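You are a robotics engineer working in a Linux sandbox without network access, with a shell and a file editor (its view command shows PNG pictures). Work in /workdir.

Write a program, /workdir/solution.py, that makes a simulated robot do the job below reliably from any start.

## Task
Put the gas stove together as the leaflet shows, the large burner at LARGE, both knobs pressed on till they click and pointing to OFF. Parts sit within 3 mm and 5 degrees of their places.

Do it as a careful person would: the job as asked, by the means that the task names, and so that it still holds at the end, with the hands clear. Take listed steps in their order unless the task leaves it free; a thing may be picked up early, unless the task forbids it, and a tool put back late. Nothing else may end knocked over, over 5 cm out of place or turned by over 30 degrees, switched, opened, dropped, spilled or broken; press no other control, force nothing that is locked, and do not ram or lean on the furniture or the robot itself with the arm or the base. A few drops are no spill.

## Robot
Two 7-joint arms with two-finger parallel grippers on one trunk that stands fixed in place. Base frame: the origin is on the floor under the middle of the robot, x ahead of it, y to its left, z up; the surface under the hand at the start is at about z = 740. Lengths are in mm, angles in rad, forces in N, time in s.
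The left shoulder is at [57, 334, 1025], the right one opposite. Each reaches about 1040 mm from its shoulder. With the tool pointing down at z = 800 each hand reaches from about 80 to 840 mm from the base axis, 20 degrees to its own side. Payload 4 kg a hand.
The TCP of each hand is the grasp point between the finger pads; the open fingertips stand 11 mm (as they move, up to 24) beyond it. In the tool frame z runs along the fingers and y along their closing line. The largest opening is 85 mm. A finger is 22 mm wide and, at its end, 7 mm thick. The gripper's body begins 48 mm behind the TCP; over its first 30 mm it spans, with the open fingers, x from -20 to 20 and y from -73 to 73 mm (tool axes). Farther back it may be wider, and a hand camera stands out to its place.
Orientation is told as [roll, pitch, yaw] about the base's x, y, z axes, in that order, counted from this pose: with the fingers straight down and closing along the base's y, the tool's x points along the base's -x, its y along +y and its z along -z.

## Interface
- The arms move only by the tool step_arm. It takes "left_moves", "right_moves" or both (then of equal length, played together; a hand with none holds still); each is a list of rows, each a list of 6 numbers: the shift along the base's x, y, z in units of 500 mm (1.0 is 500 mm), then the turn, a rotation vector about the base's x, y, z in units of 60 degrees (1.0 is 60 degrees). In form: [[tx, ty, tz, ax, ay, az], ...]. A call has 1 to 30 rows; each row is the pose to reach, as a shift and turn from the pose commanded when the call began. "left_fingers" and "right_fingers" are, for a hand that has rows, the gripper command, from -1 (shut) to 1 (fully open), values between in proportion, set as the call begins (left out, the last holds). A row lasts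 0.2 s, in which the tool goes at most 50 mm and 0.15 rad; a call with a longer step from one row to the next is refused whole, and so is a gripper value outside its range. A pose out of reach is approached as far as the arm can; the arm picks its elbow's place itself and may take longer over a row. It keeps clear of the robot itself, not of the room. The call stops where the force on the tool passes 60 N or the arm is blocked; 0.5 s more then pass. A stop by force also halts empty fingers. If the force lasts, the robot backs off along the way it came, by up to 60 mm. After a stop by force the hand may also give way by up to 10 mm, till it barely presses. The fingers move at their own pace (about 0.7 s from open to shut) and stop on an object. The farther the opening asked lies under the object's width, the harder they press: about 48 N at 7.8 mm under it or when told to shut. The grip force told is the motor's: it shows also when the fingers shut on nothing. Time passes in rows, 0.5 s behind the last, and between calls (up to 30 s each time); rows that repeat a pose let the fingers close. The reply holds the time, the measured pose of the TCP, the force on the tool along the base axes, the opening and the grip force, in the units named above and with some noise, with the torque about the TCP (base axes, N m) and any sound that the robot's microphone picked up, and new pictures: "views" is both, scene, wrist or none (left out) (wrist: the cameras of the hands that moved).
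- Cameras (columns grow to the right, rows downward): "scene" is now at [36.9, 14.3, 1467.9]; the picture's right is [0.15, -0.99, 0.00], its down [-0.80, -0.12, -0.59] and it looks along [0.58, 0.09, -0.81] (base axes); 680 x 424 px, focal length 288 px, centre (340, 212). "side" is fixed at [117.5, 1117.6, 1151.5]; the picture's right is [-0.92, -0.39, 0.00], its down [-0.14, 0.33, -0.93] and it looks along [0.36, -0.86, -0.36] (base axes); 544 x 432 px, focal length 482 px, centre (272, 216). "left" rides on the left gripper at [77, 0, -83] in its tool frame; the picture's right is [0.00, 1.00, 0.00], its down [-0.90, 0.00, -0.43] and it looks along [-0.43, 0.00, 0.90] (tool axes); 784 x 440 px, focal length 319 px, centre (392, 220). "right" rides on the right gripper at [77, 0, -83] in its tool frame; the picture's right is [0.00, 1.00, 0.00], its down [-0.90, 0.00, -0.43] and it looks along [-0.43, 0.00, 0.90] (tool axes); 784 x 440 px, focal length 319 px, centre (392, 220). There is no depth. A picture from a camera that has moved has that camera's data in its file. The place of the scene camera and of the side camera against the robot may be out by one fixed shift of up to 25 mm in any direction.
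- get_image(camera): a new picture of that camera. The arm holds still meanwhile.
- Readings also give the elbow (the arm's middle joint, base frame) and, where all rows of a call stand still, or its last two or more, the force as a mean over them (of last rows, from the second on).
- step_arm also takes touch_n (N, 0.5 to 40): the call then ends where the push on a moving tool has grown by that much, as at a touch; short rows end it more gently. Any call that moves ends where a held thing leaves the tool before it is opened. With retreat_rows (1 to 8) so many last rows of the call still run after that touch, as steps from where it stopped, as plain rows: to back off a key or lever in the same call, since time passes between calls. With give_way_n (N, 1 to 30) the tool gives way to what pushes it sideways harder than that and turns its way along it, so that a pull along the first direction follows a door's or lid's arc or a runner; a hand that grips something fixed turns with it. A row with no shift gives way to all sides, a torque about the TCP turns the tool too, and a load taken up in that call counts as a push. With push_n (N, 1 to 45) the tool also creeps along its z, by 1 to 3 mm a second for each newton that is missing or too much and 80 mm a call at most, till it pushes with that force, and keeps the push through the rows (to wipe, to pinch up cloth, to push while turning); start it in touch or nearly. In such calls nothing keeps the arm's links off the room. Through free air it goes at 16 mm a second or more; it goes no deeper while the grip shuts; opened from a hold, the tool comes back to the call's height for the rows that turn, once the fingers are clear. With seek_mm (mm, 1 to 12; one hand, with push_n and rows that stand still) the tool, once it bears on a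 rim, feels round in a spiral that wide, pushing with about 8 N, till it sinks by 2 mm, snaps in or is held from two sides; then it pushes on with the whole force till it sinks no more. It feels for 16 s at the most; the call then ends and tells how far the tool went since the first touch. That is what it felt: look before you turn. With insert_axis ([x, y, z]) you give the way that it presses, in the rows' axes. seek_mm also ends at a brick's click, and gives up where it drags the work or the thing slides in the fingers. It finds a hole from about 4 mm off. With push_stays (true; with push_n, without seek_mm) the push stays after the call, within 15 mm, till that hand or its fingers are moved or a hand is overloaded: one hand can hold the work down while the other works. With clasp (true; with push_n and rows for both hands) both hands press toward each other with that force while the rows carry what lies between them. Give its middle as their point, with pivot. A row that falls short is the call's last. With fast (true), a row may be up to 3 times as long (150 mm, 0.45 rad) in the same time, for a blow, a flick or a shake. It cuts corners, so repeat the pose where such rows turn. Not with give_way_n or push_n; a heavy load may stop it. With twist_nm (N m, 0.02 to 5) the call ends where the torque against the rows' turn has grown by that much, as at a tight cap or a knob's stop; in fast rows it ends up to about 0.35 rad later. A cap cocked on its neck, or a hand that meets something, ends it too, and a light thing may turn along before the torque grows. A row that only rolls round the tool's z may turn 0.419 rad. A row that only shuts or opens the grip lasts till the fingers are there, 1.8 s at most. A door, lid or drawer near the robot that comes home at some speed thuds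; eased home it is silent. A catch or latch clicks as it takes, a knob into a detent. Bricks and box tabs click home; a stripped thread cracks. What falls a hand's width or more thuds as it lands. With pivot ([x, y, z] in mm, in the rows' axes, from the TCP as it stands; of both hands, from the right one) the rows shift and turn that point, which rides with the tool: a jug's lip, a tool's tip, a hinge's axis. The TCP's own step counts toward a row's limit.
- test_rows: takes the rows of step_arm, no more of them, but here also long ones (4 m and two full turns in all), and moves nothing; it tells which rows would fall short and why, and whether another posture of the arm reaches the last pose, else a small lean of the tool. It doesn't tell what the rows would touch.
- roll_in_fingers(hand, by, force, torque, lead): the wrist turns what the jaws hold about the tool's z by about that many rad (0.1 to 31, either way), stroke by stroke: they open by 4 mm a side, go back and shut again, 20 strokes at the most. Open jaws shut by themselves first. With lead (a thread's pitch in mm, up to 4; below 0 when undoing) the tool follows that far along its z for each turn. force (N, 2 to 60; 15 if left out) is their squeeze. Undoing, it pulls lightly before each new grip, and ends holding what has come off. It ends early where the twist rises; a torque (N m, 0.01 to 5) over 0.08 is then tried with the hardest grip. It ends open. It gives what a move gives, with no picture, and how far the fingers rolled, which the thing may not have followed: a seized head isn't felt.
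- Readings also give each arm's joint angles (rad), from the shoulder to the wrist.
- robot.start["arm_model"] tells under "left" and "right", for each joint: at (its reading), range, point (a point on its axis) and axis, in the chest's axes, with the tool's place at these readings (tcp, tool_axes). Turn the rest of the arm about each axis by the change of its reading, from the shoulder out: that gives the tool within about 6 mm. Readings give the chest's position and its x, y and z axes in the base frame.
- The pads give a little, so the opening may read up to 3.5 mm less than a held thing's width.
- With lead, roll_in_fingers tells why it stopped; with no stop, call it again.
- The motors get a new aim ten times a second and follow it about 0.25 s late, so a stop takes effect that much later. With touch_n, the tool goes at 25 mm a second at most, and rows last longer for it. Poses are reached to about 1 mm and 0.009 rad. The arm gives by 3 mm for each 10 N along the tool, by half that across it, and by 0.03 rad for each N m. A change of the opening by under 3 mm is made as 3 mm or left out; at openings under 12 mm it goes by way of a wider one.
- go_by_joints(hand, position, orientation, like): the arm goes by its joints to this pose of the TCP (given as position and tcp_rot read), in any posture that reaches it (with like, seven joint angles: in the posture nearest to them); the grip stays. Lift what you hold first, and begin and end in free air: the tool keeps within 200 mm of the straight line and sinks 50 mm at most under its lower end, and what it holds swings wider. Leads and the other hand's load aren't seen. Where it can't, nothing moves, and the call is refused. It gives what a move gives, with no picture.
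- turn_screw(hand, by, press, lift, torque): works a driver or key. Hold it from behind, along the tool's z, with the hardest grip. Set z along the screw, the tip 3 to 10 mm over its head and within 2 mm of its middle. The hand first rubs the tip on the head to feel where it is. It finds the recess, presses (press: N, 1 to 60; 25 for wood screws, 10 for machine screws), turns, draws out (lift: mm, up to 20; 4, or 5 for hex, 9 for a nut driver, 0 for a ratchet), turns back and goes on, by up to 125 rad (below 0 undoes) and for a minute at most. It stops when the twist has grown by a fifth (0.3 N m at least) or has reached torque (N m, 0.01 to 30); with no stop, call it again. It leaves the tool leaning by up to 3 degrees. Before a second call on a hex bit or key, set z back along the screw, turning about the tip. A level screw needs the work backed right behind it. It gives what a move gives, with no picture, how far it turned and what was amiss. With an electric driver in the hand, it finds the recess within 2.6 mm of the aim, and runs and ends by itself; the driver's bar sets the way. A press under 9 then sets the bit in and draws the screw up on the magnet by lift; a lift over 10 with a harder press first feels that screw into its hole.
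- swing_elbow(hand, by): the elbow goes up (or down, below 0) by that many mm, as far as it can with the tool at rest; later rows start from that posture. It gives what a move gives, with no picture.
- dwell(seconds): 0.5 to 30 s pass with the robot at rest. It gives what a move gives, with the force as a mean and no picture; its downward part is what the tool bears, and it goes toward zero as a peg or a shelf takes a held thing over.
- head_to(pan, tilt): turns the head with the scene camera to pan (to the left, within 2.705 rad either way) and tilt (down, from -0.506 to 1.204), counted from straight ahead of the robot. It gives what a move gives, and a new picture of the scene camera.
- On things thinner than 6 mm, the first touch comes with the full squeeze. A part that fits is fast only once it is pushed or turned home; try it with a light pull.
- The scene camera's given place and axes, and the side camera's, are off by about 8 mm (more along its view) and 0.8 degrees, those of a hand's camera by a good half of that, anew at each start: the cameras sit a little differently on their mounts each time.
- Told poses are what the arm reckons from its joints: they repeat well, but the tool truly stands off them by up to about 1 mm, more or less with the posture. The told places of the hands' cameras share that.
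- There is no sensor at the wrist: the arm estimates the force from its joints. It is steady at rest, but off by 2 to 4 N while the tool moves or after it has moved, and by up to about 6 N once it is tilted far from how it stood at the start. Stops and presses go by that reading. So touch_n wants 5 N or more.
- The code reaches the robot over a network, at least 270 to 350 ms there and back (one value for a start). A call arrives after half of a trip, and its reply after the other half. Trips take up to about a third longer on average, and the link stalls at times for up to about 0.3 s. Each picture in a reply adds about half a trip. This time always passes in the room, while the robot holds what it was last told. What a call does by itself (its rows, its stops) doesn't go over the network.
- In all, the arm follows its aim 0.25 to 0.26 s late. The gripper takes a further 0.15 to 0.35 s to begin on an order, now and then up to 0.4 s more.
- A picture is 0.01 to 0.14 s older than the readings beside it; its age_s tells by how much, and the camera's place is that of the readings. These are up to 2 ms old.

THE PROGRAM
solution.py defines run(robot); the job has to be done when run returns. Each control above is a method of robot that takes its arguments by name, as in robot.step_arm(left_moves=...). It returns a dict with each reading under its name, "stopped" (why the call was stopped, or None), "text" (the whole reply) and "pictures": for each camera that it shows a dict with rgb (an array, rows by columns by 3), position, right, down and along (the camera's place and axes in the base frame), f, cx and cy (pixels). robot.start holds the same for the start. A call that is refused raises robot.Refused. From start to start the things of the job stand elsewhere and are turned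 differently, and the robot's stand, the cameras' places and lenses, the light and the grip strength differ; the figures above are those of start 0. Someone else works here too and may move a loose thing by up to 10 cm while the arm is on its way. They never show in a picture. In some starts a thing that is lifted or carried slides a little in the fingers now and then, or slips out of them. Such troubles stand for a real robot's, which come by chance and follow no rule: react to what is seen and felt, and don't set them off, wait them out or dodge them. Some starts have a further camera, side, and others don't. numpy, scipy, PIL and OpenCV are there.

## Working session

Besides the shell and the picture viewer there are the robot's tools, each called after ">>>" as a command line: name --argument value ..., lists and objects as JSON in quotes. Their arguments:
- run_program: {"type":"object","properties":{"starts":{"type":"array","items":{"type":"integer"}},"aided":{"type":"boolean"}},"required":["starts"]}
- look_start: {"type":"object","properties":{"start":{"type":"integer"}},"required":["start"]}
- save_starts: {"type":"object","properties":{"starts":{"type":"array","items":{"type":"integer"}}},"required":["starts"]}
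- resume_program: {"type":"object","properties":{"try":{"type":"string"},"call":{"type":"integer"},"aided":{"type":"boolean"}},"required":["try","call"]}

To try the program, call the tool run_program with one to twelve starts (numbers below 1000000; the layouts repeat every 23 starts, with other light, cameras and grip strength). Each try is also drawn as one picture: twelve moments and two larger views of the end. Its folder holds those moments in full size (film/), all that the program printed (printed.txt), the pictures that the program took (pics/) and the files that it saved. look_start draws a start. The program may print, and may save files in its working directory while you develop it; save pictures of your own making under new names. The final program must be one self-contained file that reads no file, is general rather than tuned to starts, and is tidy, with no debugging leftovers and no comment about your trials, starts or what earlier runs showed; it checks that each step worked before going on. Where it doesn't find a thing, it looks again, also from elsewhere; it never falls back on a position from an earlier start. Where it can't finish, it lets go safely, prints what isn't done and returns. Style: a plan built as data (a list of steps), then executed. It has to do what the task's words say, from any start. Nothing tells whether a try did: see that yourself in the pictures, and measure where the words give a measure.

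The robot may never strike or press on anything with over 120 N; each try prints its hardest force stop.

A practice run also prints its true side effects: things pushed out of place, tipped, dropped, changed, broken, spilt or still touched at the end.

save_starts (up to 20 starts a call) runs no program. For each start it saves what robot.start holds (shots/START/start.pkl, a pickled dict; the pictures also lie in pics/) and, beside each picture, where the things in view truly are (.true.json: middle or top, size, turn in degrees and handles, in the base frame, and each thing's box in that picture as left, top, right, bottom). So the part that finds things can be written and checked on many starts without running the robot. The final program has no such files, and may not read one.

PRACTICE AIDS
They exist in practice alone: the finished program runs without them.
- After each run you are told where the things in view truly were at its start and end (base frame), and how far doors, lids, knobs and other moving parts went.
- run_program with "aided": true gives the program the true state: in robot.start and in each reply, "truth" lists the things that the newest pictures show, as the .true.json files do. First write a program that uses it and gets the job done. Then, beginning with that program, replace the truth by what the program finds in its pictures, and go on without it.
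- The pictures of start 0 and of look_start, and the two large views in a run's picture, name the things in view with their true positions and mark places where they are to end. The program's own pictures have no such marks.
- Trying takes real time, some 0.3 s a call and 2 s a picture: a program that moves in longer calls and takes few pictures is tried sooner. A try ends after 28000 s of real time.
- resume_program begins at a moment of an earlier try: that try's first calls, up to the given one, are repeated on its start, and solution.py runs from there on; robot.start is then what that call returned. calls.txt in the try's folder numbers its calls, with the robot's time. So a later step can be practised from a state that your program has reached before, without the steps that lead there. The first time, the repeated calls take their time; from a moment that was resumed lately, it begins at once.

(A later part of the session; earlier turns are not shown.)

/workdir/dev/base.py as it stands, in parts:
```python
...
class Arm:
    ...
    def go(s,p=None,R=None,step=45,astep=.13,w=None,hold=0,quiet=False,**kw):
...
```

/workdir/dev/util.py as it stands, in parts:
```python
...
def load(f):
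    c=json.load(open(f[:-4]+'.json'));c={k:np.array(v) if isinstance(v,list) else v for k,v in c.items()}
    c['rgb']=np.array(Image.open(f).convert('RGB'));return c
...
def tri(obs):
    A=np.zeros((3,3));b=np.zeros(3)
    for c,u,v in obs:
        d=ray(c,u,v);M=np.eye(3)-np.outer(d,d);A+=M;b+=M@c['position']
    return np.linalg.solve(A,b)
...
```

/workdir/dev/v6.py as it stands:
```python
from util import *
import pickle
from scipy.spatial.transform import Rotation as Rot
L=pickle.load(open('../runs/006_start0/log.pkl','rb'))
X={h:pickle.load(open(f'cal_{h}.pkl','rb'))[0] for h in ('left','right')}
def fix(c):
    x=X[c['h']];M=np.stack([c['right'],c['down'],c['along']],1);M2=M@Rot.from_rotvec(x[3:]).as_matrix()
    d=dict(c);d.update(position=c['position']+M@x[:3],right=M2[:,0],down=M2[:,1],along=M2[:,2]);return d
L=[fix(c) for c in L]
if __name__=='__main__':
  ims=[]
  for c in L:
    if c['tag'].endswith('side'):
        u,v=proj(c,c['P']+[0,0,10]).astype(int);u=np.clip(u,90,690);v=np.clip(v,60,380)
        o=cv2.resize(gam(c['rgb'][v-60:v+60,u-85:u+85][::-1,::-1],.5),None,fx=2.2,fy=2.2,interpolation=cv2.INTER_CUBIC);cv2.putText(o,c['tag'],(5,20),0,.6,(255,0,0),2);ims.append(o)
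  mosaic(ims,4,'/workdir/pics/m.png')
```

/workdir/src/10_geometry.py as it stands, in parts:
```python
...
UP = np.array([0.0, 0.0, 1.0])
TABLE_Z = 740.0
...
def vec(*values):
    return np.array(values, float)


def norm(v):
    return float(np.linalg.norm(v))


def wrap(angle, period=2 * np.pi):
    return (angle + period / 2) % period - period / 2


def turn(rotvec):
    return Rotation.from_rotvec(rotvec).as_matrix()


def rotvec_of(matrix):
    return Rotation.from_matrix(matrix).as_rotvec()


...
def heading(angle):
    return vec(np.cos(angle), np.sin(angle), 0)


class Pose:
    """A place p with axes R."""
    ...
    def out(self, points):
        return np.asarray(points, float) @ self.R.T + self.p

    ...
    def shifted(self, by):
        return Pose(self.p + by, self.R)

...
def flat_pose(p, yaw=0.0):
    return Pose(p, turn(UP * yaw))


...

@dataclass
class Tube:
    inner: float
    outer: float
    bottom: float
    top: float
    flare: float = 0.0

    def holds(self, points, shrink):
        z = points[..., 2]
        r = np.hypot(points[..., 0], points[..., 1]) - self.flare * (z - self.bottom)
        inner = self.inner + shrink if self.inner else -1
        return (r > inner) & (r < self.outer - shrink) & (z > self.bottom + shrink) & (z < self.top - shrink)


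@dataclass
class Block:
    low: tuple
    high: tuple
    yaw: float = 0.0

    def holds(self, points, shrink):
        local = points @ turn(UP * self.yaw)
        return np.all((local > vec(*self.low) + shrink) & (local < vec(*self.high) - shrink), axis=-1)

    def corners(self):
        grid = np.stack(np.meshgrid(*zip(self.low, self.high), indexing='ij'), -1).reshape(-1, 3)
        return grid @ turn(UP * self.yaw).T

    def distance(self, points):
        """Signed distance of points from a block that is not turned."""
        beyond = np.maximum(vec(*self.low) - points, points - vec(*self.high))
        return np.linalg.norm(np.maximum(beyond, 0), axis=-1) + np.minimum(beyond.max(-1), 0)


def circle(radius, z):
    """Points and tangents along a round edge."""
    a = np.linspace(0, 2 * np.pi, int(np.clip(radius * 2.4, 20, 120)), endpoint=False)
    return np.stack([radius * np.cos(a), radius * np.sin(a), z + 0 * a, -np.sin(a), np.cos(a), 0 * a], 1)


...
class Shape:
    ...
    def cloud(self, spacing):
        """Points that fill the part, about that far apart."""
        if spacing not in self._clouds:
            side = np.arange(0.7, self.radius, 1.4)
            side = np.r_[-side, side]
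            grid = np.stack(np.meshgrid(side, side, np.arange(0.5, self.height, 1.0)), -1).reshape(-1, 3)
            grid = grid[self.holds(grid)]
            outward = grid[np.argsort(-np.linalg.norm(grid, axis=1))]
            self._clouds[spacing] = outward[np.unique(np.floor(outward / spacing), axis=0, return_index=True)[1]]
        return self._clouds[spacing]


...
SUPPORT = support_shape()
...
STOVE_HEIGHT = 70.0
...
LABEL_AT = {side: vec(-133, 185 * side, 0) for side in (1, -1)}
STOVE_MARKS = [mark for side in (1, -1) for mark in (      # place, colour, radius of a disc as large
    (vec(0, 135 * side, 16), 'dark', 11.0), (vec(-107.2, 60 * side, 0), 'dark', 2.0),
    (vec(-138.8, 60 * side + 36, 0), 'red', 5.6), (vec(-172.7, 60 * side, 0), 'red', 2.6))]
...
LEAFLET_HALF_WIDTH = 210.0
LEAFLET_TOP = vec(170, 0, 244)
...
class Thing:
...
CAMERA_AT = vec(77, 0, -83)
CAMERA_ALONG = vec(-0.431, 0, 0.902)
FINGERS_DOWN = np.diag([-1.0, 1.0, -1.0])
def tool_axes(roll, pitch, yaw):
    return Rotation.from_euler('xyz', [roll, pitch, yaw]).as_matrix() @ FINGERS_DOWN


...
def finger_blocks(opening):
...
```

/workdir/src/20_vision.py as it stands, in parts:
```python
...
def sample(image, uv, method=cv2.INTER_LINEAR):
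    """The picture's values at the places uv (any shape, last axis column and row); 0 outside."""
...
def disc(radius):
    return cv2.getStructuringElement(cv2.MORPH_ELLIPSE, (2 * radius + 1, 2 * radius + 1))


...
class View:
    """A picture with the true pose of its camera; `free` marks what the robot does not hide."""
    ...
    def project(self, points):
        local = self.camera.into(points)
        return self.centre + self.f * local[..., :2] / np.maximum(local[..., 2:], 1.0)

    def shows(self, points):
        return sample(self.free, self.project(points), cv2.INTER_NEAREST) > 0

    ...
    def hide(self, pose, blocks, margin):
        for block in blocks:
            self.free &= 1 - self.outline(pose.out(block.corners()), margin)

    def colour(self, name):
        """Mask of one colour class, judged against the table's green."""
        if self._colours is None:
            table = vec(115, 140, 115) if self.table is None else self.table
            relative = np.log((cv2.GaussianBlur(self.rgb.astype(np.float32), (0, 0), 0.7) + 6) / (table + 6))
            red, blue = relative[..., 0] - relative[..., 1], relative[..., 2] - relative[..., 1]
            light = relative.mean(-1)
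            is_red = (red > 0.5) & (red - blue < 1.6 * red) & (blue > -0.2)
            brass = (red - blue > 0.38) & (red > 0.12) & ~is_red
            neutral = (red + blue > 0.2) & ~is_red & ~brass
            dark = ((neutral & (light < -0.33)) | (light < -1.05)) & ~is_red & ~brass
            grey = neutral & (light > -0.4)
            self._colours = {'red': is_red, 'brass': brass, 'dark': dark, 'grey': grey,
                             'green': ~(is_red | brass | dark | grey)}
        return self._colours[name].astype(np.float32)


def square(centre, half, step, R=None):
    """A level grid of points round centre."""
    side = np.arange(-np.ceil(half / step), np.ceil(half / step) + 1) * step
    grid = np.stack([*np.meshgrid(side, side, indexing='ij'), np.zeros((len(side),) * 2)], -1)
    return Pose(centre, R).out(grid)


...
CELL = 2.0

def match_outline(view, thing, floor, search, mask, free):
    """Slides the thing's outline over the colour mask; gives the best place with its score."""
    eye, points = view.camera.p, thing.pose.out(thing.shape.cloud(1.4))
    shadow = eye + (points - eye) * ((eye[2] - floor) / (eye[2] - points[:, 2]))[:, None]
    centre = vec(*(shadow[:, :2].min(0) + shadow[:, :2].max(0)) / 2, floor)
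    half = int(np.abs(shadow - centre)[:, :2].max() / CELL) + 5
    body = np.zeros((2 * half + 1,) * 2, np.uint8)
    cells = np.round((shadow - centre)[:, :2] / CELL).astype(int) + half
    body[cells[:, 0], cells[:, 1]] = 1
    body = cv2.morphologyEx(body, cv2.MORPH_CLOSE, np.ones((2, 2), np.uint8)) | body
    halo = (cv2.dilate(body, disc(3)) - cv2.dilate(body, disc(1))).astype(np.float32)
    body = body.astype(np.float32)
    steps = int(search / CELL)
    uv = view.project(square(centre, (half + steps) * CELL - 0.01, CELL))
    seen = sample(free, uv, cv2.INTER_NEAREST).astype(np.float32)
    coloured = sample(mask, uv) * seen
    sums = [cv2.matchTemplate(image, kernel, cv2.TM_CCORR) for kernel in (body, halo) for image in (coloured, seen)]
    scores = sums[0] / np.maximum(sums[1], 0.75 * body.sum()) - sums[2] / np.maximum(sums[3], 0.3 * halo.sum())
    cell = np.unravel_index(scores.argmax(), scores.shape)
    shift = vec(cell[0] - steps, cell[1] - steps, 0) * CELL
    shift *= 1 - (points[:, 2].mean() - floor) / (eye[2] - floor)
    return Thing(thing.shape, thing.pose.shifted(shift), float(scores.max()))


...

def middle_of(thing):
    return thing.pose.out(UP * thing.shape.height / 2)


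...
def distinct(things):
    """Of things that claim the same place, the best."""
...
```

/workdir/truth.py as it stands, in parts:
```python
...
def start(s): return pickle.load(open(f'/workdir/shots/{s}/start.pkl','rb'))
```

View /workdir/pics/m.png

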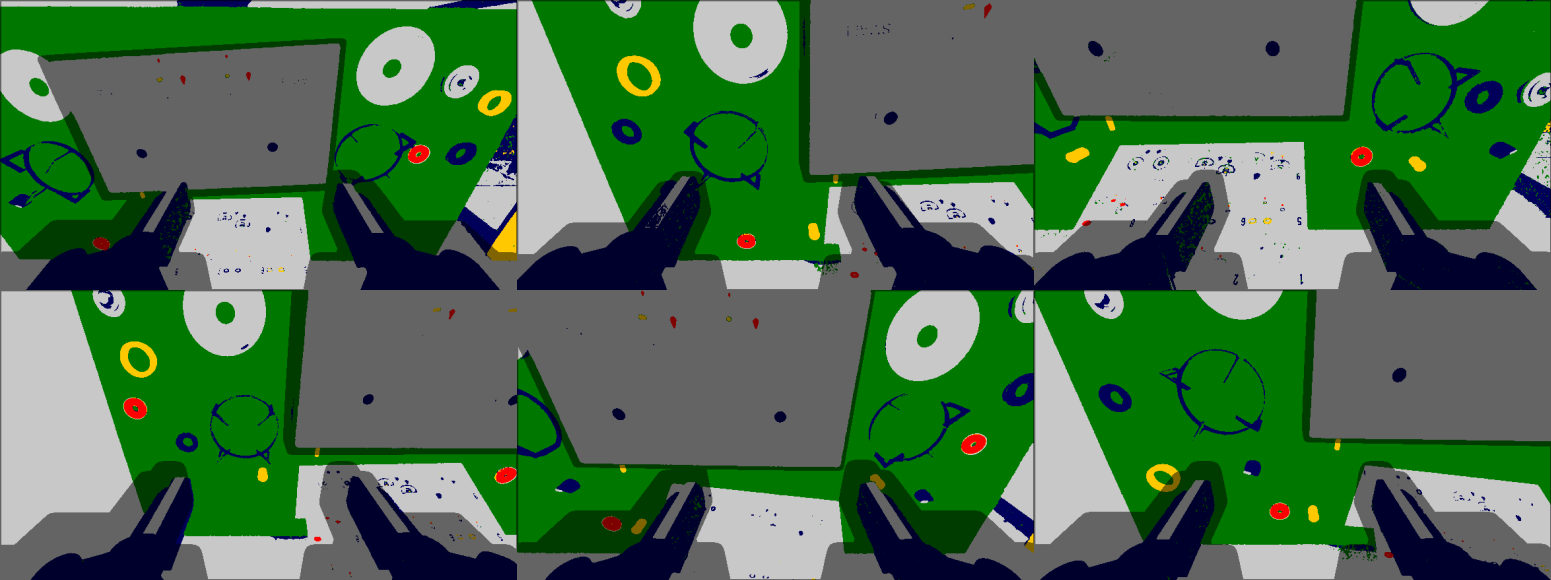

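```bash
cd /workdir/dev; python3 - <<'E'
from v6 import *
d='/workdir/runs/003_start0/pics/'
def l(n):
    c=load(d+n+'_left.png');c['h']='left';return fix(c)
def f(*o): return tri([(l(n),784-u,440-v) for n,u,v in o]).round()
print('TR',f(('004',740,97),('009',641,97),('014',541,97)),'TL',f(('004',214,97),('009',108,97),('014',7,97)))
print('BR',f(('007',748,366),('011',648,364),('016',549,363)),'BL',f(('007',215,378),('011',111,377),('016',7,377)))
E
cd ../src; python3 - <<'E'
s=open('20_vision.py').read()
a=s.index("    def colour(self, name):");b=s.index("def square(")
s=s[:a]+'''    def colour(self, name):
        """How far each pixel belongs to a colour class (0 to 1), judged against the table's green."""
        if self._colours is None:
            table = vec(115, 140, 115) if self.table is None else self.table
            relative = np.log((cv2.GaussianBlur(self.rgb.astype(np.float32), (0, 0), 0.7) + 6) / (table + 6))
            relative = relative.astype(np.float32)
            red, blue = relative[..., 0] - relative[..., 1], relative[..., 2] - relative[..., 1]
            light = relative.mean(-1)
            dip = light - cv2.morphologyEx(light, cv2.MORPH_CLOSE, disc(11))
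            is_red = (red > 0.45) & (blue > -0.2)
            brass = (red - blue > 0.38) & (red > 0.12) & ~is_red
            plain = ~is_red & ~brass
            neutral = plain & (red + blue > 0.2)
            black = plain & ((light < -1.0) | ((dip < -0.4) & (light < -0.45)))
            self._colours = {'red': is_red, 'brass': brass, 'green': plain & ~neutral & ~black,
                             'dark': np.maximum(black, neutral * np.clip(-light / 0.4, 0, 1)),
                             'grey': neutral * np.clip((light + 1.1) / 0.6, 0, 1)}
        return self._colours[name].astype(np.float32)


'''+s[b:]
a=s.index("def match_outline(");b=s.index("def middle_of(")
s=s[:a]+'''@dataclass
class Floor:
    """A level surface that parts may lie on, as one view shows it."""
    view: View
    z: float
    colour: str
    free: np.ndarray


def match_outline(floor, thing, search):
    """Slides the thing's outline over the picture; gives the place where its colour fits best."""
    view = floor.view
    eye, points = view.camera.p, thing.pose.out(thing.shape.cloud(1.0))
    shadow = eye + (points - eye) * ((eye[2] - floor.z) / (eye[2] - points[:, 2]))[:, None]
    centre = vec(*(shadow[:, :2].min(0) + shadow[:, :2].max(0)) / 2, floor.z)
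    half = int(np.abs(shadow - centre)[:, :2].max() / CELL) + 5
    size = 2 * half + 1
    fine = np.zeros((3 * size, 3 * size), np.uint8)
    cells = np.round((shadow - centre)[:, :2] * 3 / CELL).astype(int) + 3 * half + 1
    fine[cells[:, 0], cells[:, 1]] = 1
    fine = cv2.morphologyEx(fine, cv2.MORPH_CLOSE, np.ones((3, 3), np.uint8))
    body, halo = (cv2.resize(mask.astype(np.float32), (size, size), interpolation=cv2.INTER_AREA)
                  for mask in (fine, cv2.dilate(fine, disc(10)) - cv2.dilate(fine, disc(3))))
    steps = int(search / CELL)
    uv = view.project(square(centre, (half + steps) * CELL - 0.01, CELL))
    seen = sample(floor.free, uv, cv2.INTER_NEAREST).astype(np.float32)
    own = sample(view.colour(thing.shape.colour), uv) * seen
    foreign = (1 - sample(view.colour(floor.colour), uv)) * seen

    def share(image, kernel, least):
        return (cv2.matchTemplate(image, kernel, cv2.TM_CCORR)
                / np.maximum(cv2.matchTemplate(seen, kernel, cv2.TM_CCORR), least * kernel.sum()))

    scores = share(own, body, 0.75) - 0.5 * share(own, halo, 0.3) - 0.5 * share(foreign, halo, 0.3)
    cell = np.unravel_index(scores.argmax(), scores.shape)
    shift = vec(cell[0] - steps, cell[1] - steps, 0) * CELL
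    shift *= 1 - (points[:, 2].mean() - floor.z) / (eye[2] - floor.z)
    return Thing(thing.shape, thing.pose.shifted(shift), float(scores.max()))


def match_turned(floor, thing, search):
    """Like match_outline, but also tries turns of a part that is not round."""
    best = match_outline(floor, thing, search)
    if best.score < 0.25:
        return best
    step = 0.1 if thing.shape is SUPPORT else 0.5
    rounds = [np.arange(0, min(thing.shape.period, np.pi), step), (-step / 2, 0, step / 2)]
    for turns in rounds if thing.shape.period else [(0,)]:
        best = max((match_outline(floor, Thing(thing.shape, Pose(best.pose.p, turn(UP * angle) @ best.pose.R)), 10)
                    for angle in turns), key=lambda t: t.score)
    return best


def find_parts(floor, shapes, centre, half):
    """All things of these shapes that stand on the floor within a square round centre."""
    view, found = floor.view, []
    eye = view.camera.p
    grid = square(vec(centre[0], centre[1], floor.z), half, CELL)
    uv = view.project(grid)
    steep = np.linalg.norm(grid[..., :2] - eye[:2], axis=-1) < 2.2 * (eye[2] - floor.z)
    for colour in sorted({shape.colour for shape in shapes}):
        blobs = ((sample(view.colour(colour) * floor.free, uv) > 0.5) & steep).astype(np.uint8)
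        _, _, stats, middles = cv2.connectedComponentsWithStats(cv2.morphologyEx(blobs, cv2.MORPH_CLOSE, disc(1)))
        for (_, _, width, depth, area), (column, row) in zip(stats[1:], middles[1:]):
            extent = max(width, depth) * CELL
            for shape in shapes:
                if shape.colour == colour and 1.3 * shape.radius < extent < 420 and area * CELL ** 2 > 300:
                    place = grid[int(row), int(column)]
                    place = place + vec(*(eye - place)[:2], 0) * shape.height / 2 / (eye[2] - floor.z)
                    found.append(match_turned(floor, Thing(shape, Pose(place)), max(extent / 2, 14)))
    return distinct([thing for thing in found if thing.score > 0.55])


'''+s[b:]
open('20_vision.py','w').write(s)
s=open('10_geometry.py').read()
s=s.replace("side = np.arange(0.7, self.radius, 1.4)","side = np.arange(0.5, self.radius, 1.0)")
s=s.replace("""            grid = grid[self.holds(grid)]
""","""            grid = grid[self.holds(grid)]
            grid = grid[~self.holds(grid, 1.1)]
""").replace('"""Points that fill the part, about that far apart."""','"""Points on the skin of the part, about that far apart."""')
open('10_geometry.py','w').write(s)
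E
cat > 30_stove.py <<'E'


# ---------------------------------------------------------------------------------------------
# The stove, its labels and the leaflet
# ---------------------------------------------------------------------------------------------

def locate_stove(view):
    """The stove's rough pose from its pair of large red flames and the marks round them, or None."""
    z = TABLE_Z + STOVE_HEIGHT
    grid = square(vec(*view.camera.p[:2], z), 520, 1.5)
    red = (sample(view.colour('red') * view.free, view.project(grid)) > 0.5).astype(np.uint8)
    _, _, stats, middles = cv2.connectedComponentsWithStats(red)
    flames = [grid[int(round(row)), int(round(column))] for stat, (column, row) in zip(stats[1:], middles[1:])
              if 35 < stat[4] * 1.5 ** 2 < 220]
    left_flame, best, most = STOVE_MARKS[2][0], None, 3
    for a in flames:
        for b in flames:
            if abs(norm(a - b) - 120) < 8:
                R = turn(UP * (np.arctan2(*(a - b)[1::-1]) - np.pi / 2))
                stove = Pose(a - R @ left_flame, R)
                count = len(find_marks(view, stove, 8.0))
                if count > most and abs(stove.yaw) < np.pi / 2:
                    best, most = stove, count
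    return best


def find_mark(view, place, colour, radius, slack):
    """The pixel at which the view shows the middle of a mark that lies near place, or None."""
    step = 0.3
    grid = square(place, 1.8 * radius + slack, step)
    uv = view.project(grid)
    seen = sample(view.free, uv, cv2.INTER_NEAREST) > 0
    if seen.mean() < 0.5:
        return None
    patch = sample(view.rgb, uv).astype(np.float32)
    value = cv2.GaussianBlur(-patch[..., 1] if colour == 'dark' else patch[..., 0] - patch[..., 1], (0, 0), 1.2)
    ground = np.median(value[seen])
    peak = value[seen & (np.linalg.norm(grid - place, axis=-1) < slack + 0.5 * radius)].max(initial=ground)
    if peak - ground < 12:
        return None
    count, labels, stats, _ = cv2.connectedComponentsWithStats(((value > (ground + peak) / 2) | ~seen).astype(np.uint8))
    middles = []
    for index in range(1, count):
        column, row, width, height, area = stats[index]
        whole = min(column, row) > 0 and max(column + width, row + height) < len(grid) and seen[labels == index].all()
        disc_like = area > 0.66 * width * height and max(width, height) < 1.45 * min(width, height)
        if whole and 0.55 < area * step ** 2 / (np.pi * radius ** 2) < 1.7 and (disc_like or colour == 'red'):
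            middles.append(grid[labels == index].mean(0))
    middles = [middle for middle in middles if norm(middle - place) < slack]
    return view.project(min(middles, key=lambda middle: norm(middle - place))) if middles else None


def find_marks(view, stove, slack, least_radius=0.0):
    """Pairs of a mark's place on the stove and its pixel."""
    pairs = [(place, find_mark(view, stove.out(place), colour, radius, slack))
             for place, colour, radius in STOVE_MARKS if radius >= least_radius]
    return [(place, pixel) for place, pixel in pairs if pixel is not None]


def calibrate(views, stove, mount=None):
    """Fits the stove's pose, and the camera's true seat on its mount unless that is given.

    Returns both, with the mean error in pixels (infinite if too few marks were found).
    """
    mount_spread = vec(6, 6, 6, 0.012, 0.012, 0.012) * (1.0 if mount is None else 1e-3)
    mount = Pose(np.zeros(3)) if mount is None else mount

    def unpack(x):
        return mount @ Pose(x[:3], turn(x[3:6])), flat_pose(x[6:9], x[9])

    x, error = np.r_[np.zeros(6), stove.p, stove.yaw], np.inf
    for slack, least_radius in ((20.0, 5.0), (5.0, 0.0), (2.5, 0.0)):
        seat, stove = unpack(x)
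        marks = []
        for view in views:
            view.camera = view.told @ seat
            marks.append(find_marks(view, stove, slack, least_radius))
        if sum(map(len, marks)) < 2 * len(views):
            return seat, stove, np.inf

        def misfit(x):
            seat, stove = unpack(x)
            errors = [0.25 * x[:6] / mount_spread, [0.25 * (x[8] - TABLE_Z - STOVE_HEIGHT)]]
            for view, pairs in zip(views, marks):
                view.camera = view.told @ seat
                errors += [view.project(stove.out(place)) - pixel for place, pixel in pairs]
            return np.concatenate(errors)

        result = least_squares(misfit, x, loss='soft_l1', f_scale=0.4, x_scale=np.r_[mount_spread, 5, 5, 5, 0.02])
        x, error = result.x, float(np.abs(result.fun[7:]).mean())
    return *unpack(x), error


def word_picture(ink):
    """The inked part of a picture, brought to one size and contrast."""
    rows, columns = np.nonzero(ink > 0.5 * np.percentile(ink, 98))
    word = ink[rows.min():rows.max() + 1, columns.min():columns.max() + 1].astype(np.float32)
    word = cv2.GaussianBlur(cv2.resize(word, (100, 20), interpolation=cv2.INTER_AREA), (0, 0), 1.8)
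    return (word - word.mean()) / (word.std() + 1e-6)


def label_vote(views, stove):
    """Above 0 if the stove's left label reads LARGE and its right one SMALL, below 0 the other way round."""
    words = {}
    for word in ('LARGE', 'SMALL'):
        canvas = np.zeros((60, 220), np.uint8)
        cv2.putText(canvas, word, (8, 48), cv2.FONT_HERSHEY_SIMPLEX, 1.8, 255, 6)
        words[word] = word_picture(canvas)
    down, right = np.meshgrid(np.arange(-16, 16, 0.4), np.arange(-45, 45, 0.4), indexing='ij')
    vote = 0.0
    for view in views:
        for side, place in LABEL_AT.items():
            points = stove.out(place - np.stack([down, right, 0 * down], -1))
            if view.shows(points).all():
                grey = sample(view.tone, view.project(points)).mean(-1)
                seen = word_picture(cv2.morphologyEx(grey, cv2.MORPH_BLACKHAT, disc(8)) + 1e-3)
                vote += side * float((seen * (words['LARGE'] - words['SMALL'])).mean())
    return vote


def locate_leaflet(floor, stove):
    """The pose of the leaflet behind the stove, from its outline on the green table; or None."""
    view, slope = floor.view, LEAFLET_TOP / norm(LEAFLET_TOP)
    green = (view.colour('green') - 0.5) * floor.free
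    best, score = Pose(vec(*stove.out(vec(200, 0, 0))[:2], floor.z)), 0.0
    for margin, reach, step, angles in ((12, 130, 8, np.arange(-0.35, 0.36, 0.035)),
                                        (3, 12, 2, np.arange(-0.04, 0.041, 0.01))):
        inside, outside = [], []
        for y in np.linspace(-195, 195, 24):
            inside.append(vec(0, y, 0) + slope * margin)
            outside.append(vec(-margin, y, 0))
        for side in (-1, 1):
            for length in np.linspace(10, 120, 12):
                inside.append(vec(0, side * (LEAFLET_HALF_WIDTH - margin), 0) + slope * length)
                outside.append(vec(0, side * (LEAFLET_HALF_WIDTH + margin), 0) + slope * length)
        places, options = square(best.p, reach, step).reshape(-1, 1, 3), []
        for yaw in best.yaw + angles:
            there, beside = (sample(green, view.project(places + flat_pose(np.zeros(3), yaw).out(points))).mean(1)
                             for points in (inside, outside))
            index = (beside - there).argmax()
            options.append((float((beside - there)[index]), yaw, places[index, 0]))
        score, yaw, place = max(options, key=lambda option: option[0])
        best = flat_pose(place, yaw)
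    return best if score > 0.35 else None


def leaflet_corners(leaflet):
    """The wedge that the leaflet fills with its stand."""
    return leaflet.out([corner + vec(0, side * LEAFLET_HALF_WIDTH, 0) for side in (-1, 1)
                        for corner in (np.zeros(3), LEAFLET_TOP, vec(LEAFLET_TOP[0] + 20, 0, 0))])


def table_depth(floor):
    """The largest x at which the view shows the table top."""
    grid = square(vec(*floor.view.camera.p[:2], floor.z) + vec(250, 0, 0), 400, 5.0)
    green = (sample(floor.view.colour('green') * floor.free, floor.view.project(grid)) > 0.9).astype(np.uint8)
    green = cv2.morphologyEx(green, cv2.MORPH_OPEN, np.ones((9, 21), np.uint8))
    return float(grid[..., 0][green > 0].max(initial=0.0))
E
cat > 40_hand.py <<'E'


# ---------------------------------------------------------------------------------------------
# Moving a hand
# ---------------------------------------------------------------------------------------------

FOREARM_TO_TCP = 309.5
WRIST_REACH = (290.0, 724.0)
UPPER_ARM, FOREARM = 421.0, 314.0
REST_JOINTS = [-0.75, 0.35, -0.9, 1.75, 0.3, 1.2, 1.8]
FREE, CARRY, GUARDED = 44.0, 28.0, 5.0      # mm for each row


class Trouble(Exception):
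    """A step did not go as planned; it may be tried again."""


class Hand:
    def __init__(self, robot, name):
        self.robot, self.name = robot, name
        self.side = 1 if name == 'left' else -1
        self.shoulder = vec(*robot.start['arm_model'][name]['point'][1]) + robot.start['chest position']
        self.rest = Pose(vec(400, 440 * self.side, 1020), tool_axes(0, 0, 1.2 * self.side))
        self.mount = None       # the camera's true pose in its told frame
        self.stove = None       # the stove's pose as this arm reckons it
        self.table = None       # the table's colour in this camera
        self.held = None        # the thing in the fingers, with its pose in tool axes
        self.read(robot.start)
        self.aim = self.tool

    def read(self, reply):
        self.tool = Pose(reply[f'{self.name}_position'], tool_axes(*reply[f'{self.name}_tcp_rot']))
        self.opening = float(np.clip(reply[f'{self.name}_grip_width'], 0, 85))
        self.joints = vec(*reply[f'{self.name}_joint angles'])
        self.force = vec(*reply[f'{self.name}_ft_force'])
        self.squeeze = reply[f'{self.name}_grasp_force']

    def wrist(self, pose):
        """Where the wrist is for this tool pose, seen from the shoulder."""
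        return pose.p - FOREARM_TO_TCP * pose.R[:, 2] - self.shoulder

    def angles(self, pose):
        """Roll, pitch and yaw of the pose; the yaw is counted the way round that the last joint can go."""
        roll, pitch, yaw = Rotation.from_matrix(pose.R @ FINGERS_DOWN).as_euler('xyz')
        middle = np.arctan2(*self.wrist(pose)[1::-1]) + 2.2 * self.side
        return vec(roll, pitch, middle + wrap(yaw - middle))

    def strain(self, pose):
        """How awkward the pose is for the arm: 0 when easy, infinite when out of reach."""
        wrist = self.wrist(pose)
        reach, bearing = norm(wrist), np.arctan2(wrist[1], wrist[0])
        twist = self.side * (self.angles(pose)[2] - bearing)
        if not WRIST_REACH[0] < reach < WRIST_REACH[1] or not -0.1 < twist < 4.7 or abs(bearing) > 1.75:
            return np.inf
        rise = np.arcsin(wrist[2] / reach) - np.arccos((FOREARM ** 2 + reach ** 2 - UPPER_ARM ** 2) / (2 * FOREARM * reach))
        bend = np.arccos(np.clip((np.cos(rise) * heading(bearing) + np.sin(rise) * UP) @ pose.R[:, 2], -1, 1))
        if bend > 1.95:
            return np.inf
        return (max(0.0, reach - 700) / 30 + max(0.0, 370 - reach) / 60 + max(0.0, bend - 1.7) * 4
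                + max(0.0, 0.45 - bend) * 3 + max(0.0, 0.4 - twist) + max(0.0, twist - 3.6))

    def between(self, start, goal, step, turn_step=0.13):
        """Poses on the straight way from start to goal, goal included."""
        first, last = self.angles(start), self.angles(goal)
        count = max(1, int(np.ceil(max(norm(goal.p - start.p) / step, np.abs(last - first) @ (1, 1, 1) / turn_step))))
        return [Pose(start.p + share * (goal.p - start.p), tool_axes(*(first + share * (last - first))))
                for share in np.arange(1, count + 1) / count]

    def way(self, goals, step, turn_step=0.13):
        starts = [self.aim, *goals[:-1]]
        return [pose for start, goal in zip(starts, goals) for pose in self.between(start, goal, step, turn_step)]

    def rows(self, poses):
        return [[float(v) for v in (*(pose.p - self.aim.p) / 500, *rotvec_of(pose.R @ self.aim.R.T) / (np.pi / 3))]
                for pose in poses]

    def can_reach(self, goals):
        """Asks the robot whether the arm can go through these poses from where it is."""
        poses = self.way(goals, 400.0, 1.2)
        reply = self.robot.test_rows(**{f'{self.name}_moves': self.rows(poses[:30])})
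        return 'fall short' not in reply['text']

    def play(self, poses, opening=None, **options):
        """One call of the arm through the poses."""
        if opening is not None:
            options[f'{self.name}_fingers'] = float(np.clip(opening / 42.5 - 1, -1, 1))
        reply = self.robot.step_arm(**{f'{self.name}_moves': self.rows(poses)}, **options)
        self.read(reply)
        self.aim = poses[-1]
        self.arrived = not reply['stopped'] and 'out of reach' not in reply['text']
        if not self.arrived or 'push_n' in options:
            self.aim = self.tool
        return reply

    def move(self, *goals, step=FREE, opening=None):
        """Goes through free air along straight lines; raises Trouble if it does not get there."""
        poses = self.way(goals, step, 0.13 * min(1.0, 0.3 + step / FREE))
        poses.append(poses[-1])
        while poses:
            count = 20 if len(poses) > 21 else len(poses)
            reply = self.play(poses[:count], opening)
            poses, opening = poses[count:], None
            if reply['stopped'] or (not self.arrived and norm(self.tool.p - goals[-1].p) > 3 and not poses):
                raise Trouble(f'the {self.name} hand fell short: {reply["stopped"] or "out of reach"}')
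            if poses and not self.arrived:
                poses = self.way([poses[0]], step)[:-1] + poses

    def feel(self, goal, force, step=GUARDED):
        """Goes to the goal, but stops at a touch of that force; tells whether it touched."""
        poses = self.way([goal], step)
        for first in range(0, len(poses), 30):
            reply = self.play(poses[first:first + 30], touch_n=force)
            if not self.arrived:
                return bool(reply['stopped'])
        return False

    def grip(self, opening):
        self.play([self.aim] * 5, opening)

    def go_to_rest(self):
        """From free air to the resting pose, in the arm's usual posture."""
        roll, pitch, yaw = self.angles(self.rest)
        try:
            self.read(self.robot.go_by_joints(hand=self.name, position=[float(v) for v in self.rest.p],
                                              orientation=[float(roll), float(pitch), float(yaw)], like=REST_JOINTS))
            self.aim = self.tool
        except self.robot.Refused:
            self.move(self.rest)

    def look(self):
        reply = self.robot.get_image(camera=self.name)
        self.read(reply)
        self.aim = self.tool
        view = View(reply['pictures'][self.name], self.mount, self.table)
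        view.hide(self.tool, finger_blocks(self.opening), 14 if self.mount is None else 3)
        view.tool, self.table = self.tool, view.table
        return view


def looking_at(point, distance, pitch, yaw):
    """The tool pose that has the point in the middle of the hand's picture."""
    R = tool_axes(0, pitch, yaw)
    return Pose(point - R @ (CAMERA_AT + distance * CAMERA_ALONG), R)
E
```

```text
TR [ 878.  -82. 1005.] TL [ 865.  337. 1005.]
BR [730. -88. 744.] BL [716. 332. 745.]
```

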